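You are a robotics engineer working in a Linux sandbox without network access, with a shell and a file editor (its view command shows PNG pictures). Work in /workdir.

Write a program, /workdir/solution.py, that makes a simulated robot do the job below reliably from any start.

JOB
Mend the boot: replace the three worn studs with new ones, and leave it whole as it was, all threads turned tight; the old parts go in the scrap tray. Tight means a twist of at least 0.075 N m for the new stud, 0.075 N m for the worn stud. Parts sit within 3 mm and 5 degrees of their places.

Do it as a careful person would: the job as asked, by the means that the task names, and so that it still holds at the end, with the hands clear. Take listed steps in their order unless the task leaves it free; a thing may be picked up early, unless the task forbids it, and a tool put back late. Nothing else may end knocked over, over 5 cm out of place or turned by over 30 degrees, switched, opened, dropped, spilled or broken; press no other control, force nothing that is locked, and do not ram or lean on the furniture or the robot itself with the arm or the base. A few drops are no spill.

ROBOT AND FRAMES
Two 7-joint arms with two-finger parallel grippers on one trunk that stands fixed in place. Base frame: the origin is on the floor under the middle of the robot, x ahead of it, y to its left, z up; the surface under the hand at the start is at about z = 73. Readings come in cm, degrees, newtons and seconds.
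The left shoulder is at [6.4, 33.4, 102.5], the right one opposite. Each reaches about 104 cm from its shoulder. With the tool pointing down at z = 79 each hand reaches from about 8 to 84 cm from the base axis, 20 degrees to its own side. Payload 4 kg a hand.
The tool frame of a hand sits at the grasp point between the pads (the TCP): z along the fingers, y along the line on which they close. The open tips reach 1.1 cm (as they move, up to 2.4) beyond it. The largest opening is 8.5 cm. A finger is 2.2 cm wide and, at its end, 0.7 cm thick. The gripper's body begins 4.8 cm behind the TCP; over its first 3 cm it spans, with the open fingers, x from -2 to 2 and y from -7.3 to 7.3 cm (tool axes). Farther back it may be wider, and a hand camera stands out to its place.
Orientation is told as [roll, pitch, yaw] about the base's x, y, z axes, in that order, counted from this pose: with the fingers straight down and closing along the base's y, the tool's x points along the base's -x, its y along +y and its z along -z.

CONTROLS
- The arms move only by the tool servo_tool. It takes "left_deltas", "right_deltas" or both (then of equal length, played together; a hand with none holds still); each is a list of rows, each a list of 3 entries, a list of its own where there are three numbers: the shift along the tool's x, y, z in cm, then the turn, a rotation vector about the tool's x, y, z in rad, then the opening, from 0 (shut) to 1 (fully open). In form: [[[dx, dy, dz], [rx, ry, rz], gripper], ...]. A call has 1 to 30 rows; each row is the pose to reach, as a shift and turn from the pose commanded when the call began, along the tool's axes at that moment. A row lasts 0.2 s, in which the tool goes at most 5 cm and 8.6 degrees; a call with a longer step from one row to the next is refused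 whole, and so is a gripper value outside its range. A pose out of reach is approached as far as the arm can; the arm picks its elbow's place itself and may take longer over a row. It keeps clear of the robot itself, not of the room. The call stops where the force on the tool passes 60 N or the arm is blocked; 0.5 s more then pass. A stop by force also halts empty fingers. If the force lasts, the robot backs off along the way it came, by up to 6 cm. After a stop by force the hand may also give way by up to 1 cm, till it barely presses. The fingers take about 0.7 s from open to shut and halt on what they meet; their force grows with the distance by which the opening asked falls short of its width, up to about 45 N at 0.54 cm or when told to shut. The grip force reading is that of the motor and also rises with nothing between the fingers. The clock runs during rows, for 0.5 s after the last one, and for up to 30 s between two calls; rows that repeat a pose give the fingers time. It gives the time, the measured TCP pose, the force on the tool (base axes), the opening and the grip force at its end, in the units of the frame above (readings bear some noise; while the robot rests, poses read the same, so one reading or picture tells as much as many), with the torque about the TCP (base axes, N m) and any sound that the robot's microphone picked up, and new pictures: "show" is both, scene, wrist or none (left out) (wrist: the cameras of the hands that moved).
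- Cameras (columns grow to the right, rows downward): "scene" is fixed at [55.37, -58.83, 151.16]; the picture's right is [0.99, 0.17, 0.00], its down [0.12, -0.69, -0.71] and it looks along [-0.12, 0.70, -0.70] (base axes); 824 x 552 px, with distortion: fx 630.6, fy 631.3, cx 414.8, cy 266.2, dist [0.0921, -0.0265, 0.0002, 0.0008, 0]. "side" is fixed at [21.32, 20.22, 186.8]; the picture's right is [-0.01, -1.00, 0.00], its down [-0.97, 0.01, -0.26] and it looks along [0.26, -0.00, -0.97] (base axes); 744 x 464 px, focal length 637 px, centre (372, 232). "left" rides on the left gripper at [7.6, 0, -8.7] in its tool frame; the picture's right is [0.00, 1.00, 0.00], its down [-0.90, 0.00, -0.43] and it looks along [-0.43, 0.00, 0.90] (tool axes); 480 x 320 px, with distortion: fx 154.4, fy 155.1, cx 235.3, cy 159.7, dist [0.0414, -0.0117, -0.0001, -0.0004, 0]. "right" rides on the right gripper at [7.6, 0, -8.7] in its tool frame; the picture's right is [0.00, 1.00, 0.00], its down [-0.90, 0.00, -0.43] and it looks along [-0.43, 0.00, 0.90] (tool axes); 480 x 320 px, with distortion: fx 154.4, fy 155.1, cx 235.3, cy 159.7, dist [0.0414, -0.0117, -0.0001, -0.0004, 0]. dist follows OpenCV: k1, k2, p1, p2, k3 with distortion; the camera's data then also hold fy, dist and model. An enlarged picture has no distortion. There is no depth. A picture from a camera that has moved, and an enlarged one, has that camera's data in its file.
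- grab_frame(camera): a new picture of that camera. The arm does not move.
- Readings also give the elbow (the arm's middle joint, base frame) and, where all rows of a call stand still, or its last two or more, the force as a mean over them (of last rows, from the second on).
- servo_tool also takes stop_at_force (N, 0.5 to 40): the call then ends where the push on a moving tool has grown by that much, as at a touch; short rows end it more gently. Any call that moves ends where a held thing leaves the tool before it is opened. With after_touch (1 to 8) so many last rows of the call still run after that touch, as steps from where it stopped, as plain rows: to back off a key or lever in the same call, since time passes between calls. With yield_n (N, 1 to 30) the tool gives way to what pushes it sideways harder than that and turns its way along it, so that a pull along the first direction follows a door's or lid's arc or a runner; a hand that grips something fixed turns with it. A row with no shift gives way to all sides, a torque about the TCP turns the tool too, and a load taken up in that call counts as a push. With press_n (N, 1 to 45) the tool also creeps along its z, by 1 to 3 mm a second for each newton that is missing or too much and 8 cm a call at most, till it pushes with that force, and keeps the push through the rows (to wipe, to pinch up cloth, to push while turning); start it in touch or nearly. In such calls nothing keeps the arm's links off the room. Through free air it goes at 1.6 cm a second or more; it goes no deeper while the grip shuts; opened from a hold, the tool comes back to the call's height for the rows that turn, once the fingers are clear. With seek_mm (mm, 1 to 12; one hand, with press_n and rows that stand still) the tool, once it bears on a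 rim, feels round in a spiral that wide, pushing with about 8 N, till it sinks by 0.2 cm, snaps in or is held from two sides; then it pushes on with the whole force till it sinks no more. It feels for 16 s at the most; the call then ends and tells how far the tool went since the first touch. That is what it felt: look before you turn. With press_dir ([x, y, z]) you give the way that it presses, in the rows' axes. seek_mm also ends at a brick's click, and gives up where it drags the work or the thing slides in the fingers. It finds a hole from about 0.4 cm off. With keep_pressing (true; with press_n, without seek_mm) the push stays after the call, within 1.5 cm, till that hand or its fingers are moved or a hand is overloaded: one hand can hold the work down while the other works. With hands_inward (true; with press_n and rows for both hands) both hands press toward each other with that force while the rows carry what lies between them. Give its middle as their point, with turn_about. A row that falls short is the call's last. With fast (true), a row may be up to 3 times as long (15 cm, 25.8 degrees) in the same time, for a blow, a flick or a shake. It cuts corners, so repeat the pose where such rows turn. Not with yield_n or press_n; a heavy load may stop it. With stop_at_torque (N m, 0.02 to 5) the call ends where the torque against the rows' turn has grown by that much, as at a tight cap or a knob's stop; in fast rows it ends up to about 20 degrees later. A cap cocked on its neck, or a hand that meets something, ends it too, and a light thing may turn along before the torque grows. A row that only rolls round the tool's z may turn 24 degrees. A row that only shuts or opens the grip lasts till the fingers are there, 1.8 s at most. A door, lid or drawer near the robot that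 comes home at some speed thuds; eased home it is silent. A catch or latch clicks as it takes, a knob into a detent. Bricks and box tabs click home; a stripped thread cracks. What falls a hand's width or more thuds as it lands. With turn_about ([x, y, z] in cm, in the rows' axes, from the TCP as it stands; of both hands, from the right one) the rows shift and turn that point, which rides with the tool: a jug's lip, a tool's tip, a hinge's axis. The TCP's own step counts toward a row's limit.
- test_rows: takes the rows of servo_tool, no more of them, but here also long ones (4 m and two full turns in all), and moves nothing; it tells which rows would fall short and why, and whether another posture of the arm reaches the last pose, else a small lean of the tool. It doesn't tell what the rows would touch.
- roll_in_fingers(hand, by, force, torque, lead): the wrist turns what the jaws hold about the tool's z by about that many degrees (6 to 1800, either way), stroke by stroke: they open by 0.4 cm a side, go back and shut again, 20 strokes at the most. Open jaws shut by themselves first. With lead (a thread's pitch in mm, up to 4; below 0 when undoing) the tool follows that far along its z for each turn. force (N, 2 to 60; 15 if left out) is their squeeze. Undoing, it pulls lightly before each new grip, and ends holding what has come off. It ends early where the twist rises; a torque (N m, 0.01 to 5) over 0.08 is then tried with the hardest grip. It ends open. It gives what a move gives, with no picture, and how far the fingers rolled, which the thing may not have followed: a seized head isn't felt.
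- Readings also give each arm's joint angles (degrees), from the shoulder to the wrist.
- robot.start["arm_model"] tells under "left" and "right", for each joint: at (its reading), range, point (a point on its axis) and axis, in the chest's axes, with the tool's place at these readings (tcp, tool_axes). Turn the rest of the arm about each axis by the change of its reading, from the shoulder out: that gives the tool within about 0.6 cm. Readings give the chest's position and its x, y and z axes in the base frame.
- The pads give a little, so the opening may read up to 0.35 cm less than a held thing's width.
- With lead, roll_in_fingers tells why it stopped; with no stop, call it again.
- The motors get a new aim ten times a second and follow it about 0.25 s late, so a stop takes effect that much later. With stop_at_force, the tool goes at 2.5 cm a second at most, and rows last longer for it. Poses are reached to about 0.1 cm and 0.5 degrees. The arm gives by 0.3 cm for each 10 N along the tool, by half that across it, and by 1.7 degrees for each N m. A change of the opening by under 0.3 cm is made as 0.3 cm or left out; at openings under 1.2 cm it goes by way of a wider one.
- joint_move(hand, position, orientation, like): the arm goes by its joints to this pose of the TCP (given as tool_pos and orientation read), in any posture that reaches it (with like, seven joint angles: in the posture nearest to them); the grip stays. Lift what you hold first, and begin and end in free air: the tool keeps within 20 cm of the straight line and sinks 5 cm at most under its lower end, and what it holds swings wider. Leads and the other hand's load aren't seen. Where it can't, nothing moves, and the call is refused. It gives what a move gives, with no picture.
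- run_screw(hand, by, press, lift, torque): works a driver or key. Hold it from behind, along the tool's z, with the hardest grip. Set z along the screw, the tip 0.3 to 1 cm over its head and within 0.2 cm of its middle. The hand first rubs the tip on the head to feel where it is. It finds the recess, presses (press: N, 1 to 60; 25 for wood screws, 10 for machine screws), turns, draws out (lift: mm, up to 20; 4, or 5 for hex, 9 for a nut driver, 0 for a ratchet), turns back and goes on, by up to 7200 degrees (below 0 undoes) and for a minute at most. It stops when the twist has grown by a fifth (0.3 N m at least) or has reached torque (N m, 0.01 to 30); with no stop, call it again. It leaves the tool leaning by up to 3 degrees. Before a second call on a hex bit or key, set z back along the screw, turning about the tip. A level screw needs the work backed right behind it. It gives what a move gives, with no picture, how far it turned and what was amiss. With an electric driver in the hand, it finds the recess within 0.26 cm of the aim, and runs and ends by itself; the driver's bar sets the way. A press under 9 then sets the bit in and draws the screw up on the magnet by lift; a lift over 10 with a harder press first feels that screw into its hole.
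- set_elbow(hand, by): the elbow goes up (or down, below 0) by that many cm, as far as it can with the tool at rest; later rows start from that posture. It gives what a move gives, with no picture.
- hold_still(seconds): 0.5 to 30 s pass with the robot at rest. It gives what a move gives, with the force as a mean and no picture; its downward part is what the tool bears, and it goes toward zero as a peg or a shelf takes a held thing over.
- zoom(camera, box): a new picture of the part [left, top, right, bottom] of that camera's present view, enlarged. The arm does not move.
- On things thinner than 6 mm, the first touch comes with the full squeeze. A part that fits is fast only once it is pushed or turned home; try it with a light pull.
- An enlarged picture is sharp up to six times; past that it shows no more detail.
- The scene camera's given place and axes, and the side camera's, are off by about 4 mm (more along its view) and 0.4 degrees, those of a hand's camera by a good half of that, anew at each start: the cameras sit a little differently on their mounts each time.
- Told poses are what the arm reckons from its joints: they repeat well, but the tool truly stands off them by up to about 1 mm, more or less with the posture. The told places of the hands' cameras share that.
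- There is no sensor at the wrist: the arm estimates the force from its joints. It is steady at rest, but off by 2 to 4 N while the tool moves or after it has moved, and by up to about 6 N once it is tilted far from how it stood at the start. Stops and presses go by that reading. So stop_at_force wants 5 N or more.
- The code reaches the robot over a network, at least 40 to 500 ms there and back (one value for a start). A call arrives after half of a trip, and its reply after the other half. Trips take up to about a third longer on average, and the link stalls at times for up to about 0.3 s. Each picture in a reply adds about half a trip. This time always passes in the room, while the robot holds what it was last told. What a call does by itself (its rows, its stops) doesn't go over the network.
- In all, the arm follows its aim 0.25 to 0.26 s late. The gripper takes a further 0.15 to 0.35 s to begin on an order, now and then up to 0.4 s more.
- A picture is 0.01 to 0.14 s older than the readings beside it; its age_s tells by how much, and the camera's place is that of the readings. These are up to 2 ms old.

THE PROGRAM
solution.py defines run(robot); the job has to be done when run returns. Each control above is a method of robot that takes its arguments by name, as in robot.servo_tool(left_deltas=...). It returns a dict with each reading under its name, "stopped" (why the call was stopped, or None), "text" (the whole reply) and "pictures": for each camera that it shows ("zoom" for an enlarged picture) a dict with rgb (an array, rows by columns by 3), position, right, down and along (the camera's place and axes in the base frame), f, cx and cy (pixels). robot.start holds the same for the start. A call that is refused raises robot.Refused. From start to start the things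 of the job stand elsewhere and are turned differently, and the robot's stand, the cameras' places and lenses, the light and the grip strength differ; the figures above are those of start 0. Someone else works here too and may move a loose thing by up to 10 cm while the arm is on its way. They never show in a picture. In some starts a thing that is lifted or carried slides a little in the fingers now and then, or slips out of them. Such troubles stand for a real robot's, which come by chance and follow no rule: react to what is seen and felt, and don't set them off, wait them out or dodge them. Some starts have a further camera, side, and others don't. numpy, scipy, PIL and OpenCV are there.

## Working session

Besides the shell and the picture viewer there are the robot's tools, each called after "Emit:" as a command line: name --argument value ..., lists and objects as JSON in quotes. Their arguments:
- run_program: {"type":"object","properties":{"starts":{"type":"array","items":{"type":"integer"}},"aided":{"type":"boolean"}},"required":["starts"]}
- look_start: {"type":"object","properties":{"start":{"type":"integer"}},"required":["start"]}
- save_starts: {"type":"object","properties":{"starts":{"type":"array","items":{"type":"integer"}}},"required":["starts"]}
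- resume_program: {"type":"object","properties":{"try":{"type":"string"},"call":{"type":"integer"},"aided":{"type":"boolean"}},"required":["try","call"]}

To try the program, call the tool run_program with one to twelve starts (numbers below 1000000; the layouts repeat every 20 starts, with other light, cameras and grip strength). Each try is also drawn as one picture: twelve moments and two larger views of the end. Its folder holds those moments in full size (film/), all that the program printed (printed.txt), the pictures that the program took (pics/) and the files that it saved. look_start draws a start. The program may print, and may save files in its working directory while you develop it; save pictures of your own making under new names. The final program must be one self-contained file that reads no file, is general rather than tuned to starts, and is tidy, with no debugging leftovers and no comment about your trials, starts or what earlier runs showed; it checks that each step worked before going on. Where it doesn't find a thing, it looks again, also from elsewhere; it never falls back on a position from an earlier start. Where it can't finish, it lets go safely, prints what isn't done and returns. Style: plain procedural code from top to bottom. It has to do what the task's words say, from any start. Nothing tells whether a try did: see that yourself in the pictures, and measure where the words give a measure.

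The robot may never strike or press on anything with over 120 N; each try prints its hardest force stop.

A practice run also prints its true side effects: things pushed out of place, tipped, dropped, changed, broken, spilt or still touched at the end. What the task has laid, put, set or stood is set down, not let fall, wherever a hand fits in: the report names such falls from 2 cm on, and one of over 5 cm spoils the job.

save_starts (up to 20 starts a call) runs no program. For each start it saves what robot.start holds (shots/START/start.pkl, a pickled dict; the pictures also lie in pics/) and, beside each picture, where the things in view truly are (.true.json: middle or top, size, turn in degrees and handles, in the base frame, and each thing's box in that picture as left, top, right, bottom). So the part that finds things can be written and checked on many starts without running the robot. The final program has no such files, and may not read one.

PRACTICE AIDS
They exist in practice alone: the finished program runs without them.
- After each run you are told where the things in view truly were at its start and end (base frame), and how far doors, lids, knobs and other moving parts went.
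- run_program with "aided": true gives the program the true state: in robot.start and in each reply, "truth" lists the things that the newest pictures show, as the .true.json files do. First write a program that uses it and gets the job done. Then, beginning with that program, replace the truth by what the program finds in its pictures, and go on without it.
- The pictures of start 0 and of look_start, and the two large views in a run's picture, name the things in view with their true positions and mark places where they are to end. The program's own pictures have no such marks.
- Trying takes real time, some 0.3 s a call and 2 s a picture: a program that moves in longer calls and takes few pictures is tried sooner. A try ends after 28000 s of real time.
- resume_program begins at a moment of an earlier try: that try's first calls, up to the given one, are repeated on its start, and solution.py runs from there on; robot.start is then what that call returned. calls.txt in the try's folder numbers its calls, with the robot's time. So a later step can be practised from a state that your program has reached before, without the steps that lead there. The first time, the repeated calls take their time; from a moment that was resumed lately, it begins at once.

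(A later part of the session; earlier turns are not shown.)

Emit:
run_program --starts '[0,1,2,4,5,6,7,8,9,10,11,13]' --aided true

```text
start 0: the program ran to its end; ended at 628 s after 295 calls; force stops 0; side effects: stud worn0 was dropped, not set down; picture: runs/018_start0/film.png
truly, at the start (base frame, cm): new stud middle [50.3, -10.9, 76.5], turned -90.0 degrees; new stud middle [53.9, 19.5, 87.1], turned -90.0 degrees; new stud middle [48.8, 6.3, 87.1], turned -90.0 degrees; new stud middle [50.3, -16.4, 76.5], turned -90.0 degrees; new stud middle [50.3, -21.9, 76.5], turned -90.0 degrees; new stud middle [54.0, 1.1, 87.1], turned -90.0 degrees; worn stud middle [49.7, 19.5, 86.8], turned -90.0 degrees; worn stud middle [54.6, 6.9, 86.8], turned -90.0 degrees; worn stud middle [49.2, 0.3, 86.8], turned -90.0 degrees; scrap top [51.3, 35.1, 74.5], turned -90.0 degrees; scrap tray middle [51.3, 35.1, 75.5], turned -90.0 degrees; football boot middle [51.8, 9.1, 80.3], turned -90.0 degrees; boot stud leaflet middle [79.5, 43.0, 86.3], turned -89.0 degrees; boot studs job board middle [51.3, 9.1, 74.4], turned -90.0 degrees
truly, at the end (base frame, cm): new stud middle [49.8, 19.6, 87.4], turned -108.0 degrees; new stud middle [54.0, 19.5, 87.1], turned -90.0 degrees; new stud middle [48.8, 6.4, 87.1], turned -90.0 degrees; new stud middle [50.3, -16.4, 76.5], turned -90.0 degrees; new stud middle [50.3, -21.9, 76.5], turned -90.0 degrees; new stud middle [54.0, 1.1, 87.1], turned -90.0 degrees; worn stud middle [51.4, 33.2, 75.3], turned -33.0 degrees; worn stud middle [54.6, 6.9, 86.8], turned -90.0 degrees; worn stud middle [49.2, 0.4, 86.8], turned -90.0 degrees; scrap top [51.3, 35.1, 74.5], turned -90.0 degrees; scrap tray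 middle [51.3, 35.1, 75.5], turned -90.0 degrees; football boot middle [51.8, 9.1, 80.3], turned -90.0 degrees; boot stud leaflet middle [79.5, 43.0, 86.3], turned -89.0 degrees; boot studs job board middle [51.3, 9.1, 74.4], turned -90.0 degrees
worn {'part': np.float64(1.0)}
Setback: the stud has slipped out of the fingers.
new {'part': np.float64(0.6)}
Setback: the stud has slipped out of the fingers.

start 1: the program ran to its end; ended at 581 s after 293 calls; force stops 0; side effects: stud worn0 was dropped, not set down; picture: runs/018_start1/film.png
truly, at the start (base frame, cm): new stud middle [40.3, -20.9, 76.5], turned -90.0 degrees; new stud middle [43.9, 9.5, 87.1], turned -90.0 degrees; new stud middle [38.8, -3.7, 87.1], turned -90.0 degrees; new stud middle [40.3, -26.4, 76.5], turned -90.0 degrees; new stud middle [40.3, -31.9, 76.5], turned -90.0 degrees; new stud middle [44.0, -8.9, 87.1], turned -90.0 degrees; worn stud middle [39.7, 9.5, 86.8], turned -90.0 degrees; worn stud middle [44.6, -3.1, 86.8], turned -90.0 degrees; worn stud middle [39.2, -9.7, 86.8], turned -90.0 degrees; scrap top [41.3, 25.1, 74.5], turned -90.0 degrees; football boot middle [41.8, -0.9, 80.3], turned -90.0 degrees; boot studs job board middle [41.3, -0.9, 74.4], turned -90.0 degrees; scrap tray middle [41.3, 25.1, 75.5], turned -90.0 degrees; boot stud leaflet middle [74.6, 25.0, 86.3], turned -74.0 degrees; duster middle [58.3, -55.0, 74.7], its own corners [[65.1, -64.9, 73.1], [56.6, -63.3, 75.2], [51.7, -43.5, 73.1], [65.6, -56.9, 74.9]], 33% lying open
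truly, at the end (base frame, cm): new stud middle [40.3, -20.9, 76.5], turned -90.0 degrees; new stud middle [43.6, 9.6, 87.1], turned -89.0 degrees; new stud middle [38.7, -3.7, 87.1], turned -89.0 degrees; new stud middle [40.3, -26.4, 76.5], turned -90.0 degrees; new stud middle [39.4, 9.5, 87.4], turned 162.0 degrees; new stud middle [44.0, -8.8, 87.1], turned -89.0 degrees; worn stud middle [36.5, 11.8, 74.9], turned -138.0 degrees; worn stud middle [44.5, -3.0, 86.8], turned -89.0 degrees; worn stud middle [39.2, -9.7, 86.8], turned -89.0 degrees; scrap top [41.3, 25.1, 74.5], turned -90.0 degrees; scrap tray middle [41.3, 25.1, 75.5], turned -90.0 degrees; football boot middle [41.7, -0.8, 80.3], turned -89.0 degrees; boot studs job board middle [41.3, -0.9, 74.4], turned -90.0 degrees; boot stud leaflet middle [74.6, 25.0, 86.3], turned -74.0 degrees
worn {'part': np.float64(0.3)}
Setback: the stud has slipped out of the fingers.
Setback: the worn stud cannot be picked up.
Setback: the worn stud cannot be picked up.
new {'part': np.float64(1.0)}
Setback: the stud has slipped out of the fingers.

start 2: the program ran to its end; ended at 378 s after 204 calls; force stops 0; side effects: stud worn0 was dropped, not set down; picture: runs/018_start2/film.png
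truly, at the start (base frame, cm): new stud middle [40.3, -15.9, 76.5], turned -90.0 degrees; new stud middle [43.9, 14.5, 87.1], turned -90.0 degrees; new stud middle [38.8, 1.3, 87.1], turned -90.0 degrees; new stud middle [40.3, -21.4, 76.5], turned -90.0 degrees; new stud middle [40.3, -26.9, 76.5], turned -90.0 degrees; new stud middle [44.0, -3.9, 87.1], turned -90.0 degrees; worn stud middle [39.7, 14.5, 86.8], turned -90.0 degrees; worn stud middle [44.6, 1.9, 86.8], turned -90.0 degrees; worn stud middle [39.2, -4.7, 86.8], turned -90.0 degrees; scrap top [41.3, 30.1, 74.5], turned -90.0 degrees; football boot middle [41.8, 4.1, 80.3], turned -90.0 degrees; boot studs job board middle [41.3, 4.1, 74.4], turned -90.0 degrees; scrap tray middle [41.3, 30.1, 75.5], turned -90.0 degrees
truly, at the end (base frame, cm): new stud middle [40.3, -15.9, 76.5], turned -90.0 degrees; new stud middle [43.7, 14.5, 87.1], turned -89.0 degrees; new stud middle [38.7, 1.3, 87.1], turned -89.0 degrees; new stud middle [40.3, -21.4, 76.5], turned -90.0 degrees; new stud middle [39.5, 14.5, 87.4], turned 170.0 degrees; new stud middle [44.0, -3.9, 87.1], turned -89.0 degrees; worn stud middle [41.4, 27.8, 75.3], turned -158.0 degrees; worn stud middle [44.5, 1.9, 86.8], turned -89.0 degrees; worn stud middle [39.2, -4.7, 86.8], turned -89.0 degrees; scrap top [41.3, 30.1, 74.5], turned -90.0 degrees; scrap tray middle [41.3, 30.1, 75.5], turned -90.0 degrees; football boot middle [41.7, 4.1, 80.3], turned -89.0 degrees; boot studs job board middle [41.3, 4.1, 74.4], turned -90.0 degrees; boot stud leaflet middle [75.8, 26.3, 86.3], turned -98.0 degrees
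worn {'part': np.float64(1.0)}
Setback: the stud has slipped out of the fingers.
new {'part': np.float64(1.0)}
Setback: the stud has slipped out of the fingers.

start 4: the program ran to its end; ended at 587 s after 269 calls; force stops 0; side effects: stud0 on the floor; picture: runs/018_start4/film.png
truly, at the start (base frame, cm): new stud middle [55.3, -10.9, 76.5], turned -90.0 degrees; new stud middle [58.9, 19.5, 87.1], turned -90.0 degrees; new stud middle [53.8, 6.3, 87.1], turned -90.0 degrees; new stud middle [55.3, -16.4, 76.5], turned -90.0 degrees; new stud middle [55.3, -21.9, 76.5], turned -90.0 degrees; new stud middle [59.0, 1.1, 87.1], turned -90.0 degrees; worn stud middle [54.7, 19.5, 86.8], turned -90.0 degrees; worn stud middle [59.6, 6.9, 86.8], turned -90.0 degrees; worn stud middle [54.2, 0.3, 86.8], turned -90.0 degrees; scrap top [56.3, 35.1, 74.5], turned -90.0 degrees; football boot middle [56.8, 9.1, 80.3], turned -90.0 degrees; scrap tray middle [56.3, 35.1, 75.5], turned -90.0 degrees; boot studs job board middle [56.3, 9.1, 74.4], turned -90.0 degrees
truly, at the end (base frame, cm): new stud middle [22.5, 4.0, 0.8], turned -109.0 degrees; new stud middle [58.8, 19.6, 87.1], turned -90.0 degrees; new stud middle [53.8, 6.3, 87.1], turned -90.0 degrees; new stud middle [54.6, 19.5, 87.4], turned -134.0 degrees; new stud middle [55.3, -21.9, 76.5], turned -90.0 degrees; new stud middle [59.0, 1.2, 87.1], turned -90.0 degrees; worn stud middle [56.6, 32.7, 75.3], turned -174.0 degrees; worn stud middle [59.6, 7.0, 86.8], turned -90.0 degrees; worn stud middle [54.2, 0.3, 86.8], turned -90.0 degrees; scrap top [56.3, 35.1, 74.5], turned -90.0 degrees; scrap tray middle [56.3, 35.1, 75.5], turned -90.0 degrees; football boot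 middle [56.8, 9.2, 80.3], turned -90.0 degrees; boot studs job board middle [56.3, 9.1, 74.4], turned -90.0 degrees; boot stud leaflet middle [87.8, 41.3, 86.3], turned -93.0 degrees
worn {'part': np.float64(0.6)}
Setback: the stud has slipped out of the fingers.
new {'part': np.float64(0.3)}
Setback: the stud has slipped out of the fingers.
Setback: the new stud that was lost is not to be seen.

start 5: the program ran to its end; ended at 903 s after 388 calls; force stops 0; side effects: none; picture: runs/018_start5/film.png
truly, at the start (base frame, cm): new stud middle [55.3, -20.9, 76.5], turned -90.0 degrees; new stud middle [58.9, 9.5, 87.1], turned -90.0 degrees; new stud middle [53.8, -3.7, 87.1], turned -90.0 degrees; new stud middle [55.3, -26.4, 76.5], turned -90.0 degrees; new stud middle [55.3, -31.9, 76.5], turned -90.0 degrees; new stud middle [59.0, -8.9, 87.1], turned -90.0 degrees; worn stud middle [54.7, 9.5, 86.8], turned -90.0 degrees; worn stud middle [59.6, -3.1, 86.8], turned -90.0 degrees; worn stud middle [54.2, -9.7, 86.8], turned -90.0 degrees; scrap top [56.3, 25.1, 74.5], turned -90.0 degrees; football boot middle [56.8, -0.9, 80.3], turned -90.0 degrees; scrap tray middle [56.3, 25.1, 75.5], turned -90.0 degrees; boot studs job board middle [56.3, -0.9, 74.4], turned -90.0 degrees
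truly, at the end (base frame, cm): new stud middle [55.4, -21.0, 76.5], turned -90.0 degrees; new stud middle [58.7, 9.5, 87.1], turned -89.0 degrees; new stud middle [53.7, -3.7, 87.1], turned -89.0 degrees; new stud middle [55.3, -26.4, 76.5], turned -90.0 degrees; new stud middle [54.5, 9.5, 87.4], turned -107.0 degrees; new stud middle [59.0, -8.9, 87.1], turned -89.0 degrees; worn stud middle [56.0, 22.8, 75.3], turned -152.0 degrees; worn stud middle [59.5, -3.1, 86.8], turned -89.0 degrees; worn stud middle [54.2, -9.7, 86.8], turned -89.0 degrees; scrap top [56.2, 25.1, 74.5], turned -90.0 degrees; scrap tray middle [56.2, 25.1, 75.5], turned -90.0 degrees; football boot middle [56.7, -0.9, 80.3], turned -89.0 degrees; boot studs job board middle [56.3, -0.9, 74.4], turned -90.0 degrees; boot stud leaflet middle [92.0, 19.7, 86.3], turned -69.0 degrees
worn {'part': np.float64(0.3)}
Setback: the stud has slipped out of the fingers.
new {'part': np.float64(0.3)}
Setback: the stud has slipped out of the fingers.
Setback: the stud has slipped out of the fingers.

start 6: the program ran to its end; ended at 800 s after 337 calls; force stops 0; side effects: stud worn0 was dropped, not set down; picture: runs/018_start6/film.png
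truly, at the start (base frame, cm): new stud middle [40.3, -25.9, 76.5], turned -90.0 degrees; new stud middle [43.9, 4.5, 87.1], turned -90.0 degrees; new stud middle [38.8, -8.7, 87.1], turned -90.0 degrees; new stud middle [40.3, -31.4, 76.5], turned -90.0 degrees; new stud middle [40.3, -36.9, 76.5], turned -90.0 degrees; new stud middle [44.0, -13.9, 87.1], turned -90.0 degrees; worn stud middle [39.7, 4.5, 86.8], turned -90.0 degrees; worn stud middle [44.6, -8.1, 86.8], turned -90.0 degrees; worn stud middle [39.2, -14.7, 86.8], turned -90.0 degrees; scrap top [41.3, 20.1, 74.5], turned -90.0 degrees; football boot middle [41.8, -5.9, 80.3], turned -90.0 degrees; scrap tray middle [41.3, 20.1, 75.5], turned -90.0 degrees; boot studs job board middle [41.3, -5.9, 74.4], turned -90.0 degrees
truly, at the end (base frame, cm): new stud middle [40.3, -25.9, 76.5], turned -90.0 degrees; new stud middle [43.8, 4.5, 87.1], turned -90.0 degrees; new stud middle [38.8, -8.7, 87.1], turned -90.0 degrees; new stud middle [44.6, -8.1, 87.4], turned -81.0 degrees; new stud middle [40.3, -36.9, 76.5], turned -90.0 degrees; new stud middle [44.0, -13.9, 87.1], turned -90.0 degrees; worn stud middle [36.3, 1.4, 76.3], turned 147.0 degrees; worn stud middle [41.2, 17.9, 75.3], turned -148.0 degrees; worn stud middle [39.2, -14.7, 86.8], turned -90.0 degrees; scrap top [41.3, 20.1, 74.5], turned -90.0 degrees; scrap tray middle [41.3, 20.1, 75.5], turned -90.0 degrees; football boot middle [41.8, -5.9, 80.3], turned -90.0 degrees; boot studs job board middle [41.3, -5.9, 74.4], turned -90.0 degrees; boot stud leaflet middle [81.4, 21.7, 86.3], turned -103.0 degrees
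worn {'part': np.float64(0.0)}
Setback: the stud has slipped out of the fingers.
Setback: the worn stud that was lost is not to be seen.
new {'part': np.float64(0.6)}
Setback: the stud has slipped out of the fingers.

start 7: the program ran to its end; ended at 606 s after 319 calls; force stops 0; side effects: none; picture: runs/018_start7/film.png
truly, at the start (base frame, cm): new stud middle [55.3, -5.9, 76.5], turned -90.0 degrees; new stud middle [58.9, 24.5, 87.1], turned -90.0 degrees; new stud middle [53.8, 11.3, 87.1], turned -90.0 degrees; new stud middle [55.3, -11.4, 76.5], turned -90.0 degrees; new stud middle [55.3, -16.9, 76.5], turned -90.0 degrees; new stud middle [59.0, 6.1, 87.1], turned -90.0 degrees; worn stud middle [54.7, 24.5, 86.8], turned -90.0 degrees; worn stud middle [59.6, 11.9, 86.8], turned -90.0 degrees; worn stud middle [54.2, 5.3, 86.8], turned -90.0 degrees; scrap top [56.3, 40.1, 74.5], turned -90.0 degrees; football boot middle [56.8, 14.1, 80.3], turned -90.0 degrees; scrap tray middle [56.3, 40.1, 75.5], turned -90.0 degrees; boot studs job board middle [56.3, 14.1, 74.4], turned -90.0 degrees
truly, at the end (base frame, cm): new stud middle [54.7, 24.5, 87.4], turned -157.0 degrees; new stud middle [58.9, 24.5, 87.1], turned -90.0 degrees; new stud middle [53.8, 11.3, 87.1], turned -90.0 degrees; new stud middle [55.3, -11.4, 76.5], turned -90.0 degrees; new stud middle [55.3, -16.9, 76.5], turned -90.0 degrees; new stud middle [59.0, 6.1, 87.1], turned -90.0 degrees; worn stud middle [60.0, 43.9, 75.4], turned -7.0 degrees; worn stud middle [59.6, 11.9, 86.8], turned -90.0 degrees; worn stud middle [54.2, 5.3, 86.8], turned -90.0 degrees; scrap top [54.5, 40.6, 74.5], turned -114.0 degrees; scrap tray middle [54.5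, 40.6, 75.5], turned -114.0 degrees; football boot middle [56.8, 14.1, 80.3], turned -90.0 degrees; boot studs job board middle [56.3, 14.1, 74.4], turned -90.0 degrees; boot stud leaflet middle [93.2, 42.0, 86.3], turned -74.0 degrees
worn {'part': np.float64(0.6)}
Setback: the stud has slipped out of the fingers.
Setback: no worn stud where it was seen.
Setback: no worn stud where it was seen.
new {'part': np.float64(1.0)}
Setback: the stud has slipped out of the fingers.

start 8: the program ran to its end; ended at 634 s after 253 calls; force stops 0; side effects: stud4 is still touched; picture: runs/018_start8/film.png
truly, at the start (base frame, cm): new stud middle [60.3, -15.9, 76.5], turned -90.0 degrees; new stud middle [63.9, 14.5, 87.1], turned -90.0 degrees; new stud middle [58.8, 1.3, 87.1], turned -90.0 degrees; new stud middle [60.3, -21.4, 76.5], turned -90.0 degrees; new stud middle [60.3, -26.9, 76.5], turned -90.0 degrees; new stud middle [64.0, -3.9, 87.1], turned -90.0 degrees; worn stud middle [59.7, 14.5, 86.8], turned -90.0 degrees; worn stud middle [64.6, 1.9, 86.8], turned -90.0 degrees; worn stud middle [59.2, -4.7, 86.8], turned -90.0 degrees; scrap top [61.3, 30.1, 74.5], turned -90.0 degrees; football boot middle [61.8, 4.1, 80.3], turned -90.0 degrees; boot studs job board middle [61.3, 4.1, 74.4], turned -90.0 degrees; scrap tray middle [61.3, 30.1, 75.5], turned -90.0 degrees
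truly, at the end (base frame, cm): new stud middle [60.3, -15.9, 76.5], turned -90.0 degrees; new stud middle [63.9, 14.5, 87.1], turned -90.0 degrees; new stud middle [58.8, 1.3, 87.1], turned -90.0 degrees; new stud middle [60.3, -21.4, 76.5], turned -90.0 degrees; new stud middle [30.2, -38.9, 105.7], turned 179.0 degrees; new stud middle [64.0, -3.9, 87.1], turned -90.0 degrees; worn stud middle [61.5, 28.3, 75.3], turned -151.0 degrees; worn stud middle [64.6, 1.9, 86.8], turned -90.0 degrees; worn stud middle [59.2, -4.7, 86.8], turned -90.0 degrees; scrap top [61.2, 30.1, 74.5], turned -90.0 degrees; scrap tray middle [61.2, 30.1, 75.5], turned -90.0 degrees; football boot middle [61.8, 4.1, 80.3], turned -90.0 degrees; boot studs job board middle [61.3, 4.1, 74.4], turned -90.0 degrees; boot stud leaflet middle [95.9, 35.2, 86.3], turned -88.0 degrees
worn {'part': np.float64(0.3)}
Setback: the stud has slipped out of the fingers.
new {'part': np.float64(1.0)}
Setback: the right hand did not get where it was sent.
Setback: the stud has slipped out of the fingers.
Setback: the right hand did not get where it was sent.

start 9: the program ran to its end; ended at 591 s after 280 calls; force stops 0; side effects: none; picture: runs/018_start9/film.png
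truly, at the start (base frame, cm): new stud middle [45.3, -10.9, 76.5], turned -90.0 degrees; new stud middle [48.9, 19.5, 87.1], turned -90.0 degrees; new stud middle [43.8, 6.3, 87.1], turned -90.0 degrees; new stud middle [45.3, -16.4, 76.5], turned -90.0 degrees; new stud middle [45.3, -21.9, 76.5], turned -90.0 degrees; new stud middle [49.0, 1.1, 87.1], turned -90.0 degrees; worn stud middle [44.7, 19.5, 86.8], turned -90.0 degrees; worn stud middle [49.6, 6.9, 86.8], turned -90.0 degrees; worn stud middle [44.2, 0.3, 86.8], turned -90.0 degrees; scrap top [46.3, 35.1, 74.5], turned -90.0 degrees; football boot middle [46.8, 9.1, 80.3], turned -90.0 degrees; scrap tray middle [46.3, 35.1, 75.5], turned -90.0 degrees; boot studs job board middle [46.3, 9.1, 74.4], turned -90.0 degrees
truly, at the end (base frame, cm): new stud middle [44.9, 19.6, 87.5], turned 86.0 degrees; new stud middle [49.1, 19.6, 87.1], turned -91.0 degrees; new stud middle [43.8, 6.4, 87.1], turned -91.0 degrees; new stud middle [45.3, -16.4, 76.5], turned -90.0 degrees; new stud middle [45.3, -21.9, 76.5], turned -90.0 degrees; new stud middle [49.0, 1.2, 87.1], turned -91.0 degrees; worn stud middle [46.6, 33.0, 75.3], turned -165.0 degrees; worn stud middle [49.6, 7.0, 86.8], turned -91.0 degrees; worn stud middle [44.2, 0.4, 86.8], turned -91.0 degrees; scrap top [46.3, 35.1, 74.5], turned -90.0 degrees; scrap tray middle [46.3, 35.1, 75.5], turned -90.0 degrees; football boot middle [46.9, 9.2, 80.3], turned -91.0 degrees; boot studs job board middle [46.3, 9.1, 74.4], turned -90.0 degrees; boot stud leaflet middle [79.6, 30.2, 86.3], turned -102.0 degrees
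worn {'part': np.float64(0.3)}
Setback: the stud has slipped out of the fingers.
new {'part': np.float64(0.6)}
Setback: the stud has slipped out of the fingers.

start 10: the program ran to its end; ended at 547 s after 265 calls; force stops 0; side effects: none; picture: runs/018_start10/film.png
truly, at the start (base frame, cm): new stud middle [55.3, -15.9, 76.5], turned -90.0 degrees; new stud middle [58.9, 14.5, 87.1], turned -90.0 degrees; new stud middle [53.8, 1.3, 87.1], turned -90.0 degrees; new stud middle [55.3, -21.4, 76.5], turned -90.0 degrees; new stud middle [55.3, -26.9, 76.5], turned -90.0 degrees; new stud middle [59.0, -3.9, 87.1], turned -90.0 degrees; worn stud middle [54.7, 14.5, 86.8], turned -90.0 degrees; worn stud middle [59.6, 1.9, 86.8], turned -90.0 degrees; worn stud middle [54.2, -4.7, 86.8], turned -90.0 degrees; scrap top [56.3, 30.1, 74.5], turned -90.0 degrees; football boot middle [56.8, 4.1, 80.3], turned -90.0 degrees; scrap tray middle [56.3, 30.1, 75.5], turned -90.0 degrees; boot studs job board middle [56.3, 4.1, 74.4], turned -90.0 degrees
truly, at the end (base frame, cm): new stud middle [55.3, -15.9, 76.5], turned -90.0 degrees; new stud middle [58.8, 14.5, 87.1], turned -90.0 degrees; new stud middle [53.7, 1.3, 87.1], turned -90.0 degrees; new stud middle [55.3, -21.4, 76.5], turned -90.0 degrees; new stud middle [52.5, -7.2, 74.9], turned 92.0 degrees; new stud middle [59.0, -3.9, 87.1], turned -90.0 degrees; worn stud middle [56.4, 28.3, 75.3], turned -29.0 degrees; worn stud middle [59.5, 1.9, 86.8], turned -90.0 degrees; worn stud middle [54.2, -4.7, 86.8], turned -90.0 degrees; scrap top [56.2, 30.1, 74.5], turned -90.0 degrees; scrap tray middle [56.2, 30.1, 75.5], turned -90.0 degrees; football boot middle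 [56.7, 4.1, 80.3], turned -90.0 degrees; boot studs job board middle [56.3, 4.1, 74.4], turned -90.0 degrees; boot stud leaflet middle [91.5, 27.0, 86.3], turned -100.0 degrees
worn {'part': np.float64(0.0)}
Setback: the stud has slipped out of the fingers.
new {'part': np.float64(0.3)}
Setback: the stud has slipped out of the fingers.
Setback: no new stud where it was seen.
Setback: the new stud cannot be picked up.

start 11: the program ran to its end; ended at 780 s after 319 calls; force stops 0; side effects: stud0 is still touched; stud worn0 was dropped, not set down; picture: runs/018_start11/film.png
truly, at the start (base frame, cm): new stud middle [60.3, -5.9, 76.5], turned -90.0 degrees; new stud middle [63.9, 24.5, 87.1], turned -90.0 degrees; new stud middle [58.8, 11.3, 87.1], turned -90.0 degrees; new stud middle [60.3, -11.4, 76.5], turned -90.0 degrees; new stud middle [60.3, -16.9, 76.5], turned -90.0 degrees; new stud middle [64.0, 6.1, 87.1], turned -90.0 degrees; worn stud middle [59.7, 24.5, 86.8], turned -90.0 degrees; worn stud middle [64.6, 11.9, 86.8], turned -90.0 degrees; worn stud middle [59.2, 5.3, 86.8], turned -90.0 degrees; scrap top [61.3, 40.1, 74.5], turned -90.0 degrees; football boot middle [61.8, 14.1, 80.3], turned -90.0 degrees; boot studs job board middle [61.3, 14.1, 74.4], turned -90.0 degrees; scrap tray middle [61.3, 40.1, 75.5], turned -90.0 degrees
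truly, at the end (base frame, cm): new stud middle [30.0, -39.0, 105.7], turned 0.0 degrees; new stud middle [64.1, 24.5, 87.1], turned -90.0 degrees; new stud middle [58.8, 11.4, 87.1], turned -90.0 degrees; new stud middle [60.3, -11.4, 76.5], turned -90.0 degrees; new stud middle [60.3, -16.9, 76.5], turned -90.0 degrees; new stud middle [64.0, 6.1, 87.1], turned -90.0 degrees; worn stud middle [61.5, 26.7, 74.9], turned 108.0 degrees; worn stud middle [64.7, 11.9, 86.8], turned -90.0 degrees; worn stud middle [59.2, 5.4, 86.8], turned -90.0 degrees; scrap top [61.3, 40.1, 74.5], turned -90.0 degrees; scrap tray middle [61.3, 40.1, 75.5], turned -90.0 degrees; football boot middle [61.9, 14.1, 80.3], turned -90.0 degrees; boot stud leaflet middle [91.5, 52.8, 86.3], turned -92.0 degrees; boot studs job board middle [61.3, 14.1, 74.4], turned -90.0 degrees
worn {'part': np.float64(0.3)}
Setback: the stud has slipped out of the fingers.
Setback: no worn stud where it was seen.
Setback: the worn stud that was lost is not to be seen.
new {'part': np.float64(0.0)}
Setback: the stud has slipped out of the fingers.
Setback: the right hand did not get where it was sent.
Setback: the right hand did not get where it was sent.

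start 13: the program ran to its end; ended at 854 s after 379 calls; force stops 0; side effects: stud worn0 on the floor; stud worn0 was dropped, not set down; picture: runs/018_start13/film.png
truly, at the start (base frame, cm): new stud middle [50.3, -15.9, 76.5], turned -90.0 degrees; new stud middle [53.9, 14.5, 87.1], turned -90.0 degrees; new stud middle [48.8, 1.3, 87.1], turned -90.0 degrees; new stud middle [50.3, -21.4, 76.5], turned -90.0 degrees; new stud middle [50.3, -26.9, 76.5], turned -90.0 degrees; new stud middle [54.0, -3.9, 87.1], turned -90.0 degrees; worn stud middle [49.7, 14.5, 86.8], turned -90.0 degrees; worn stud middle [54.6, 1.9, 86.8], turned -90.0 degrees; worn stud middle [49.2, -4.7, 86.8], turned -90.0 degrees; scrap top [51.3, 30.1, 74.5], turned -90.0 degrees; scrap tray middle [51.3, 30.1, 75.5], turned -90.0 degrees; football boot middle [51.8, 4.1, 80.3], turned -90.0 degrees; boot studs job board middle [51.3, 4.1, 74.4], turned -90.0 degrees; boot stud leaflet middle [83.7, 20.4, 86.3], turned -104.0 degrees
truly, at the end (base frame, cm): new stud middle [50.3, -15.9, 76.5], turned -90.0 degrees; new stud middle [53.8, 14.5, 87.1], turned -90.0 degrees; new stud middle [48.8, 1.3, 87.1], turned -90.0 degrees; new stud middle [50.3, -21.4, 76.5], turned -90.0 degrees; new stud middle [50.1, -2.1, 86.9], turned -90.0 degrees; new stud middle [54.0, -3.9, 87.1], turned -90.0 degrees; worn stud middle [26.0, 15.9, 0.8], turned 127.0 degrees; worn stud middle [54.6, 1.9, 86.8], turned -90.0 degrees; worn stud middle [49.2, -4.7, 86.8], turned -90.0 degrees; scrap top [51.3, 30.1, 74.5], turned -90.0 degrees; scrap tray middle [51.3, 30.1, 75.5], turned -90.0 degrees; football boot middle [51.7, 4.1, 80.3], turned -90.0 degrees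; boot studs job board middle [51.3, 4.1, 74.4], turned -90.0 degrees; boot stud leaflet middle [83.7, 20.4, 86.3], turned -104.0 degrees
worn {'part': np.float64(0.6)}
Setback: the stud has slipped out of the fingers.
Setback: no worn stud where it was seen.
Setback: the worn stud cannot be picked up.
new {'part': np.float64(0.6)}
Setback: the stud has slipped out of the fingers.
Setback: something is in the way of the left hand.
Setback: the stud has slipped out of the fingers.
```

```bash
cd /workdir; for s in 8 11; do echo == $s; python3 dev/key.py 018_start$s 0 70 | grep -v ' cand ' | tail -24; done
```

```text
== 8
96 253.5 TRUTH laid w[61.5, 28.3, 75.3] y-151 t32
102 263.1 plan [ 60.3 -26.9 76. ] [('right', [59.7, 14.6, 86.5])]
109 281.1 located new [ 60.33 -26.92 76.2 ] 0.68 0.7 [0. 0. 0.] [ 0. 0. 58.] 4.5
128 322.3 SETBACK the right hand did not get where it was sent
132 328.1 LOST n[53.1, 1.8, 75.2] y1 t0 w[61.5, 28.3, 75.3] y-151 t32
133 328.1 SETBACK the stud has slipped out of the fingers
159 395.7 located new [52.96 1.64 74.77] 0.66 0.71 [ 0. 0. 26.] [ 0. 0. 32.] 8.0
160 395.7 grip ((0.125), array([52.9576053 , 1.64281459, 75.07164837]), (135.0), 25)
168 422.7 touch 135.0 25 [-0.02 0.03 0.67]
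170 424.8 TRUTH pinched n[53.0, 1.7, 75.2] y0 t4
182 453.7 TRUTH put aside n[50.5, -16.5, 74.9] y26 t103
193 484.8 located new [ 50.36 -16.1 74.88] 0.62 0.57 [274. 104. 2.] [274. 104. -2.] 0.6
194 484.8 grip ((0.0), array([ 50.38324458, -16.39347854, 74.80367132]), (274.0), 25)
202 509.4 touch 274.0 25 [-0. 0.01 0.29]
204 511.4 TRUTH pinched n[50.3, -16.6, 74.9] y40 t102
216 540.7 TRUTH put aside n[50.0, -16.3, 75.1] y107 t32
226 567.7 located new [ 50.04 -16.53 74.58] 0.72 0.73 [128. 31. 11.] [120. 31. 19.] 0.5
234 591.8 touch 300.0 -31.0 [ 0.03 -0.04 -0.05]
236 594.1 TRUTH pinched n[50.0, -16.5, 75.2] y119 t29
243 605.0 plan [ 50. -16.5 74.6] [('right', [59.8, 14.5, 86.5])]
249 622.2 SETBACK the right hand did not get where it was sent
254 633.0 tray 143 [61.4 29.6 75.5] things 2.4100000000000006
255 633.0 LOST n[30.2, -38.9, 105.7] y179 t2 w[61.5, 28.3, 75.3] y-151 t32
of 36
== 11
79 230.5 located worn [61.38 26.94 75.27] 0.53 0.61 [ 0. 104. 2.] [358. 104. 2.] 4.2
80 230.5 grip ((8.26814996200703), array([61.68573077, 27.42778301, 75.19295463]), (448.0), 35)
87 252.3 touch 448.0 35 [-0. -0.02 0.63]
89 254.4 TRUTH pinched w[61.5, 26.5, 75.0] y87 t90
95 264.6 quality worn 0.36598573967838754
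96 264.6 SETBACK no worn stud where it was seen
127 333.1 quality worn 0.36082260131835936
138 356.5 quality worn 0.43984394212034655
144 377.7 located worn [56.81 45.29 75.5 ] 0.47 0.39 [-8. 31. 13.] [182. 104. 4.] 8.3
167 446.3 located worn [56.58 36.51 75.72] 0.48 0.41 [ 2. 104. -4.] [184. 104. 4.] 21.3
197 530.6 located worn [64.12 6.01 86.56] 0.72 0.79 [0. 0. 0.] [0. 0. 0.] 8.4
206 541.4 SETBACK the worn stud that was lost is not to be seen
211 562.4 plan [60.2 -6.2 76. ] [('left', [59.8, 24.1, 86.5])]
218 579.0 located new [60.37 -6.03 76.04] 0.75 0.72 [0. 0. 0.] [0. 0. 0.] 5.8
235 605.6 LOST n[60.7, -6.7, 77.0] y-89 t0 w[61.5, 26.7, 74.9] y108 t104
236 605.6 SETBACK the stud has slipped out of the fingers
263 688.9 located new [60.64 -6.59 76.32] 0.58 0.55 [ 0. 0. -4.] [0. 0. 2.] 14.3
271 711.1 located new [60.64 -6.66 76.29] 0.74 0.7 [0. 0. 0.] [ 0. 0. -2.] 13.7
288 737.1 plan [60.6 -6.6 76.3] [('right', [60.0, 24.9, 86.5])]
294 751.1 SETBACK the right hand did not get where it was sent
302 767.2 SETBACK the right hand did not get where it was sent
306 778.3 tray 140 [61.5 39.5 75.5] things 0.0
307 778.3 LOST n[30.0, -39.0, 105.7] y0 t1 w[61.5, 26.7, 74.9] y108 t104
of 44
```

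```bash
cd /workdir; for s in 1 6 7; do echo == $s; python3 dev/key.py 018_start$s 0 70 | sed '/ plan /,$d' | sed 's/array//; s/\([0-9]\.[0-9][0-9]\)[0-9]*/\1/g' | head -30; done
```

```text
== 1
17 31.1 located worn [39.59 9.48 86.35] 0.78 0.75 [0. 0. 0.] [0. 0. 0.] 1.1
47 123.9 LOST w[36.3, 11.5, 74.9] y-126 t31
48 123.9 SETBACK the stud has slipped out of the fingers
55 131.9 cand 39.1 -8.2 86.5 c0.80 q0.48 [284. 31. 11.] [0.37, 0.39, 0.31]
60 131.9 cand 36.5 11.6 74.9 c0.76 q0.71 [180. 31. 19.] [0.55, 0.57, 0.43]
61 131.9 cand 45.4 20.1 74.9 c0.61 q0.44 [160. 31. 34.] [0.47, 0.46, 0.32]
68 163.8 located worn [36.25 11.5 74.24] 0.74 0.73 [180. 31. 19.] [182. 31. 15.] 1.7
69 163.8 grip ((0.73), ([35.61, 11.36, 74.49]), (195.0), 35)
76 183.5 touch 195.0 35 [ 0. -0.1 -1.21]
78 185.5 TRUTH pinched w[36.3, 11.5, 74.9] y-126 t31
85 198.3 located worn [36.29 11.47 74.12] 0.7 0.72 [178. 31. 19.] [182. 31. 17.] 1.6
86 198.3 grip ((1.85), ([35.66, 11.31, 74.37]), (197.0), 35)
93 218.6 touch 197.0 35 [-0.08 -0.08 -1.37]
95 220.6 TRUTH pinched w[36.3, 11.5, 74.9] y-126 t31
102 233.8 located worn [36.29 11.42 74.2 ] 0.69 0.71 [160. 31. 41.] [176. 31. 26.] 2.3
103 233.8 grip ((2.71), ([35.65, 11.59, 74.45]), (521.0), 25)
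110 253.7 touch 521.0 25 [-0.09 -0.01 -0.78]
112 255.8 TRUTH pinched w[36.3, 11.3, 74.9] y-131 t31
114 258.7 SETBACK the worn stud cannot be picked up
126 269.4 cand 38. -2.2 86.5 c0.44 q0.46 [272. 31. 19.] [0.36, 0.32, 0.28]
127 269.4 cand 36.6 11.8 74.9 c0.78 q0.71 [122. 31. 11.] [0.5, 0.49, 0.52]
129 269.4 cand 45.5 19.8 74.9 c0.50 q0.43 [180. 31. 4.] [0.41, 0.42, 0.28]
135 295.9 located worn [36.49 11.69 74.11] 0.68 0.72 [120. 31. 13.] [116. 31. 19.] 1.7
136 295.9 grip ((1.85), ([35.93, 11.73, 74.37]), (191.0), 35)
143 313.2 touch 191.0 35 [-0. -0.06 -1.4 ]
145 315.2 TRUTH pinched w[36.5, 11.8, 74.9] y-138 t32
152 327.9 located worn [36.48 11.69 74.17] 0.72 0.69 [116. 31. 19.] [124. 31. 11.] 1.2
153 327.9 grip ((2.83), ([35.92, 11.72, 74.42]), (191.0), 35)
160 347.2 touch 191.0 35 [-0.02 -0.08 -1.33]
162 349.1 TRUTH pinched w[36.5, 11.8, 74.9] y-138 t32
== 6
17 36.6 located worn [39.6 4.43 86.82] 0.75 0.67 [0. 0. 0.] [0. 0. 2.] 0.8
49 141.5 LOST w[36.4, 1.4, 76.3] y148 t31
50 141.5 SETBACK the stud has slipped out of the fingers
58 151.0 cand 43.7 -13. 86.5 c0.66 q0.48 [282. 31. 15.] [0.34, 0.52, 0.31]
60 151.0 cand 44. 4.3 86.5 c0.63 q0.77 [0. 180. 48.] [0.76, 0.74, 0.65]
63 151.0 cand 39.1 -15.9 86.5 c0.52 q0.42 [94. 31. 30.] [0.44, 0.24, 0.33]
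72 193.4 located worn [43.76 4.43 86.82] 0.72 0.72 [0. 0. 0.] [0. 0. 0.] 1.8
76 203.7 cand 36.5 1.8 74.9 c0.71 q0.53 [86. 31. 30.] [0.37, 0.4, 0.38]
84 227.7 quality worn 0.41
95 235.0 cand 36.4 16.1 74.9 c0.66 q0.45 [326. 31. 32.] [0.31, 0.33, 0.3]
99 268.8 cand 36.4 1. 74.9 c0.83 q0.56 [66. 31. 45.] [0.45, 0.47, 0.47]
102 268.8 cand 37.3 26.4 74.9 c0.48 q0.47 [272. 104. -2.] [0.2, 0.19, 0.22]
106 283.0 quality worn 0.41
126 316.1 cand 40.1 -31.5 74.9 c0.73 q0.56 [224. 31. -2.] [0.59, 0.6, 0.57]
128 316.1 cand 40. -25.7 74.9 c0.64 q0.59 [128. 31. 11.] [0.64, 0.65, 0.54]
129 316.1 cand 56.2 -7.9 74.9 c0.43 q0.46 [122. 31. 41.] [0.42, 0.43, 0.47]
130 316.1 SETBACK the worn stud that was lost is not to be seen
146 366.7 located worn [44.52 -8.14 86.81] 0.69 0.74 [0. 0. 2.] [0. 0. 2.] 0.9
175 470.7 tray 144 [41.2 19.6 75.5] things 0.0
182 487.9 TRUTH laid w[41.2, 17.9, 75.3] y-148 t0
== 7
15 25.8 located worn [54.88 24.52 86.72] 0.63 0.74 [0. 0. 2.] [0. 0. 0.] 1.9
54 132.3 LOST w[58.8, 45.5, 75.3] y114 t31
55 132.3 SETBACK the stud has slipped out of the fingers
64 140.2 cand 59.3 45.8 74.9 c0.77 q0.64 [28. 31. -4.] [0.43, 0.46, 0.38]
75 172.0 located worn [58.94 45.5 75.15] 0.66 0.65 [24. 31. 0.] [26. 31. -2.] 1.6
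76 172.0 grip ((0.77), ([59.07, 45.56, 75.41 ]), (369.0), 0)
84 192.5 touch 369.0 0 [-0.02 -0.07 0.9 ]
86 198.8 TRUTH pinched w[58.9, 45.4, 75.3] y113 t28
93 215.4 located worn [59.04 45.46 75.2 ] 0.71 0.62 [ 6. 31. 17.] [ 2. 31. 26.] 0.9
94 215.4 grip ((0.99), ([58.74, 45.68, 75.45]), (156.0), 12)
102 234.2 touch 156.0 12 [-0.14 0.03 0.78]
104 236.2 TRUTH pinched w[60.0, 43.9, 75.4] y-11 t48
111 248.0 quality worn 0.43
112 248.0 SETBACK no worn stud where it was seen
120 259.6 cand 60.4 43.9 74.9 c0.83 q0.68 [218. 31. -4.] [0.5, 0.49, 0.41]
122 259.6 cand 56.2 33.6 74.9 c0.70 q0.47 [96. 31. 34.] [0.29, 0.3, 0.31]
126 259.6 cand 48.7 36.9 74.9 c0.48 q0.45 [62. 104. 2.] [0.16, 0.15, 0.26]
133 290.1 quality worn 0.44
139 295.7 cand 60.1 44. 74.9 c0.78 q0.61 [228. 31. 43.] [0.49, 0.5, 0.41]
140 295.7 cand 48.6 36.9 74.9 c0.47 q0.43 [58. 104. 0.] [0.15, 0.17, 0.24]
142 295.7 cand 52.8 47.6 74.9 c0.47 q0.42 [312. 31. 28.] [0.26, 0.24, 0.26]
143 295.7 cand 55.8 33.6 74.9 c0.45 q0.47 [52. 31. 49.] [0.41, 0.41, 0.3]
146 295.7 cand 53.6 24.5 74.9 c0.44 q0.42 [114. 104. -2.] [0.2, 0.19, 0.2]
151 323.2 located worn [60.28 43.91 75.48] 0.47 0.52 [224. 31. 47.] [224. 31. 47.] 1.5
152 323.2 grip ((0.42), ([60.66 , 43.79, 75.73]), (539.0), 0)
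160 340.2 touch 539.0 0 [-0.05 0.03 -1.14]
162 342.1 TRUTH pinched w[60.0, 43.9, 75.4] y-8 t46
168 353.2 quality worn 0.43
169 353.2 SETBACK no worn stud where it was seen
```

```bash
cd /workdir; for s in 10 13; do echo == $s; python3 dev/key.py 018_start$s 0 90 | sed 's/array//; s/\([0-9]\.[0-9][0-9]\)[0-9]*/\1/g' | grep -v ' cand ' | head -50; done;  echo == 11; python3 dev/key.py 018_start11 0 8 | sed 's/array//; s/\([0-9]\.[0-9][0-9]\)[0-9]*/\1/g'
```

```text
== 10
14 25.0 located worn [54.71 14.49 86.3 ] 0.79 0.79 [ 0. 0. -2.] [0. 0. 0.] 5.3
52 131.1 LOST w[54.7, 14.5, 87.2] y-152 t0
53 131.1 SETBACK the stud has slipped out of the fingers
76 181.7 located worn [54.66 14.44 86.7 ] 0.72 0.74 [ 0. 0. 58.] [ 0. 0. -2.] 5.4
81 192.8 located worn [54.69 14.45 86.67] 0.77 0.74 [ 0. 0. -2.] [ 0. 0. -2.] 6.2
101 222.8 tray 140 [56.5 29.8 75.5] things 0.0
108 238.9 TRUTH laid w[56.4, 28.3, 75.3] y-29 t0
114 247.4 plan [ 55.3 -26.9 76. ] [('right', [54.7, 14.1, 86.5])]
123 268.2 located new [ 55.3 -26.92 75.69] 0.73 0.77 [0. 0. 2.] [0. 0. 0.] 2.8
140 290.6 LOST n[51.7, -7.4, 74.9] y123 t104 w[56.4, 28.3, 75.3] y-29 t0
141 290.6 SETBACK the stud has slipped out of the fingers
171 355.6 located new [51.53 -7.65 74.19] 0.54 0.64 [ 54. 104. 0.] [ 54. 104. -2.] 1.8
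172 355.6 grip ((1.70), ([51.20, -7.49, 74.11]), (189.0), 35)
179 375.6 touch 189.0 35 [-0.03 0.02 -0.69]
181 377.7 TRUTH pinched n[52.4, -7.2, 74.9] y93 t104
187 386.8 quality new 0.28
188 386.8 SETBACK no new stud where it was seen
212 444.3 located new [52.91 -7.3 74.44] 0.55 0.54 [160. 104. -4.] [162. 104. 2.] 2.5
213 444.3 grip ((6.26), ([52.14, -7.29, 74.36]), (190.0), 35)
220 462.5 touch 190.0 35 [-0.02 -0.04 -1. ]
222 464.6 TRUTH pinched n[52.5, -7.2, 74.9] y92 t103
229 477.7 located new [52.92 -7.31 74.35] 0.52 0.55 [160. 104. -4.] [158. 104. -2.] 2.8
230 477.7 grip ((7.31), ([52.15, -7.27, 74.27]), (188.0), 35)
237 496.2 touch 188.0 35 [ 0.01 -0.05 -1.16]
239 498.3 TRUTH pinched n[52.5, -7.2, 74.9] y92 t103
246 512.6 located new [52.89 -7.32 74.46] 0.53 0.54 [160. 104. -2.] [160. 104. 4.] 2.2
247 512.6 grip ((8.01), ([52.12, -7.30, 74.39]), (190.0), 35)
254 530.1 touch 190.0 35 [-0.1 -0.02 -0.97]
256 531.9 TRUTH pinched n[52.5, -7.2, 74.9] y92 t103
258 533.9 SETBACK the new stud cannot be picked up
265 545.8 tray 140 [56.4 29.8 75.5] things 2.37
266 545.8 LOST n[52.5, -7.2, 74.9] y92 t103 w[56.4, 28.3, 75.3] y-29 t0
of 37
== 13
15 26.9 located worn [49.58 14.42 86.3 ] 0.79 0.77 [0. 0. 0.] [0. 0. 0.] 11.3
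44 121.9 LOST w[50.4, 17.3, 74.9] y64 t180
45 121.9 SETBACK the stud has slipped out of the fingers
62 155.1 located worn [50.29 17.19 74.44] 0.78 0.8 [ 0. 180. 28.] [ 0. 180. 26.] 8.9
63 155.1 grip ((3.93), ([50.28, 17.69 , 74.13]), (90.0), 35)
70 175.9 touch 90.0 35 [-0.05 0.04 -0.62]
72 178.0 TRUTH pinched w[50.3, 16.3, 74.9] y64 t179
79 190.5 quality worn 0.41
80 190.5 SETBACK no worn stud where it was seen
98 230.5 located worn [53.97 -3.82 86.63] 0.69 0.76 [0. 0. 0.] [0. 0. 2.] 1.3
107 256.6 located worn [50.19 16.2 74.53] 0.58 0.78 [ 0. 180. 28.] [ 0. 180. 20.] 8.9
108 256.6 grip ((19.31), ([50.19, 16.70, 74.22]), (90.0), 35)
115 278.4 touch 90.0 35 [-0.01 -0. -0.47]
117 280.6 TRUTH pinched w[50.2, 16.3, 74.9] y59 t179
124 294.5 located worn [50.17 16.23 74.58] 0.61 0.76 [ 0. 180. 16.] [ 0. 180. 12.] 8.3
125 294.5 grip ((19.66), ([50.16, 16.72, 74.27]), (90.0), 35)
132 315.6 touch 90.0 35 [-0.04 0.01 -0.45]
134 317.8 TRUTH pinched w[50.3, 16.2, 74.9] y59 t174
141 330.8 located worn [50.16 16.23 74.55] 0.6 0.78 [ 0. 180. 22.] [ 0. 180. 16.] 9.0
142 330.8 grip ((20.71), ([50.15, 16.72, 74.25]), (90.0), 35)
149 351.1 touch 90.0 35 [-0.04 -0.01 -0.47]
151 353.3 TRUTH pinched w[50.2, 16.3, 74.9] y53 t178
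153 355.6 SETBACK the worn stud cannot be picked up
161 367.1 plan [ 50.3 -27. 76. ] [('right', [49.5, 14.0, 86.5])]
172 393.0 located new [ 50.28 -26.85 75.98] 0.75 0.76 [0. 0. 0.] [0. 0. 0.] 0.4
188 417.8 LOST w[50.3, 16.3, 74.9] y72 t180
189 417.8 SETBACK the stud has slipped out of the fingers
209 461.5 located new [50.04 -2.07 86.42] 0.74 0.78 [0. 0. 0.] [0. 0. 0.] 0.4
214 480.4 located new [53.64 14.46 86.28] 0.74 0.79 [0. 0. 0.] [0. 0. 0.] 11.4
256 587.6 located new [53.99 -3.81 86.59] 0.77 0.72 [0. 0. 0.] [0. 0. 0.] 0.0
266 615.5 located new [50.27 16.23 74.62] 0.65 0.75 [ 0. 180. 16.] [ 0. 180. 14.] 8.9
267 615.5 grip ((41.07), ([50.01, 16.66, 74.32]), (120.0), 35)
277 646.0 touch 120.0 35 [ 0. 0.01 -0.69]
279 648.1 TRUTH pinched w[50.3, 16.3, 74.9] y76 t179
286 663.6 located new [50.22 16.24 74.56] 0.62 0.77 [ 0. 180. 28.] [ 0. 180. 22.] 8.9
287 663.6 grip ((41.13), ([49.96, 16.66, 74.25]), (120.0), 35)
292 677.6 SETBACK something is in the way of the left hand
314 725.5 located new [54. -3.85 86.52] 0.8 0.76 [0. 0. 2.] [0. 0. 0.] 0.7
323 749.5 located new [50.21 16.21 74.45] 0.62 0.77 [ 0. 180. 30.] [ 0. 180. 24.] 9.0
324 749.5 grip ((34.15), ([50.20 , 16.71, 74.15]), (90.0), 35)
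331 769.5 touch 90.0 35 [-0.02 -0.01 -0.59]
333 771.6 TRUTH pinched w[50.3, 16.3, 74.9] y60 t178
340 785.5 located new [50.41 16.27 74.53] 0.67 0.72 [ 0. 180. 10.] [ 0. 180. 8.] 9.5
341 785.5 grip ((34.11), ([50.41, 16.77, 74.23 ]), (90.0), 35)
348 806.2 touch 90.0 35 [-0.04 0.02 -0.49]
350 808.2 TRUTH pinched w[50.5, 16.2, 74.9] y75 t176
357 822.4 located new [50.42 16.2 74.54] 0.63 0.73 [ 0. 180. 12.] [ 0. 180. 6.] 9.2
358 822.4 grip ((37.37), ([50.41, 16.70, 74.24]), (90.0), 35)
365 842.9 touch 90.0 35 [-0.03 0.03 -0.49]
367 845.0 TRUTH pinched w[50.4, 16.3, 74.9] y70 t180
== 11
18 39.9 located worn [59.77 24.37 86.56] 0.78 0.78 [0. 0. 0.] [0. 0. 0.] 7.3
49 150.1 LOST w[61.5, 26.9, 74.9] y110 t104
50 150.1 SETBACK the stud has slipped out of the fingers
60 161.3 cand 58.8 12.9 86.5 c0.46 q0.49 [278. 31. 17.] [0.33, 0.31, 0.27]
63 161.3 cand 65. 34.6 74.9 c0.51 q0.42 [162. 31. 41.] [0.35, 0.35, 0.3]
67 192.5 located worn [58.91 11.26 86.54] 0.74 0.77 [ 0. 0. -2.] [0. 0. 0.] 7.0
72 205.0 cand 61.5 26.8 74.9 c0.72 q0.6 [358. 104. 2.] [0.33, 0.37, 0.31]
74 205.0 cand 57.5 46.1 74.9 c0.57 q0.49 [270. 104. 4.] [0.21, 0.22, 0.25]
of 44
```

```bash
cd /workdir; for s in 0 2 4 5 8 9 10; do echo == $s $(grep -i -h 'side effects' runs/018_start$s/*.txt | head -1 | cut -c1-80); python3 dev/key.py 018_start$s 0 90 | sed '/ plan /,$d' | sed 's/array//; s/\([0-9]\.[0-9][0-9]\)[0-9]*/\1/g' | grep 'LOST\|TRUTH\|grip'; done; ls runs/018_start0
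```

```text
== 0
45 124.2 LOST w[51.2, 35.9, 75.3] y-146 t31
64 164.3 grip ((0.0), ([51.37, 35.90, 74.97]), (338.0), 0)
74 188.1 TRUTH pinched w[51.3, 36.0, 75.3] y-147 t33
86 212.7 TRUTH laid w[51.4, 33.2, 75.3] y-33 t32
== 2
47 114.6 LOST w[39.1, 30.6, 75.3] y-59 t104
66 149.7 grip ((0.0), ([38.89, 30.47, 75.39]), (188.0), 0)
75 169.0 TRUTH pinched w[39.1, 30.5, 75.4] y-65 t101
87 191.5 TRUTH laid w[41.4, 27.8, 75.3] y-158 t103
== 4
48 143.2 LOST w[55.0, 24.2, 74.9] y-170 t104
67 181.6 grip ((0.17), ([54.99 , 24.29 , 75.90]), (460.0), 35)
78 210.7 TRUTH pinched w[55.0, 24.2, 75.0] y-170 t102
91 237.4 TRUTH laid w[56.6, 32.7, 75.3] y-174 t180
== 5
45 136.0 LOST w[54.1, 13.4, 74.9] y-150 t0
69 180.8 grip ((0.60), ([54.12, 13.65, 73.95]), (90.0), 35)
78 205.3 TRUTH pinched w[54.2, 13.4, 74.9] y-150 t2
90 229.4 TRUTH laid w[56.0, 22.8, 75.3] y-152 t32
== 8
51 150.3 LOST w[59.9, 18.6, 74.9] y-148 t0
74 200.6 grip ((0.17), ([59.83, 18.43, 75.14 ]), (90.0), 35)
83 226.4 TRUTH pinched w[59.9, 18.6, 74.9] y-148 t1
96 253.5 TRUTH laid w[61.5, 28.3, 75.3] y-151 t32
== 9
46 124.3 LOST w[45.2, 24.5, 74.9] y-150 t31
68 165.8 grip ((0.21), ([45.24, 24.28, 74.08 ]), (465.0), 25)
77 188.7 TRUTH pinched w[45.2, 24.6, 74.9] y-152 t31
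90 213.1 TRUTH laid w[46.6, 33.0, 75.3] y-165 t0
== 10
52 131.1 LOST w[54.7, 14.5, 87.2] y-152 t0
108 238.9 TRUTH laid w[56.4, 28.3, 75.3] y-29 t0
calls.txt
film
film.png
log.txt
pics
printed.txt
solution.py
```

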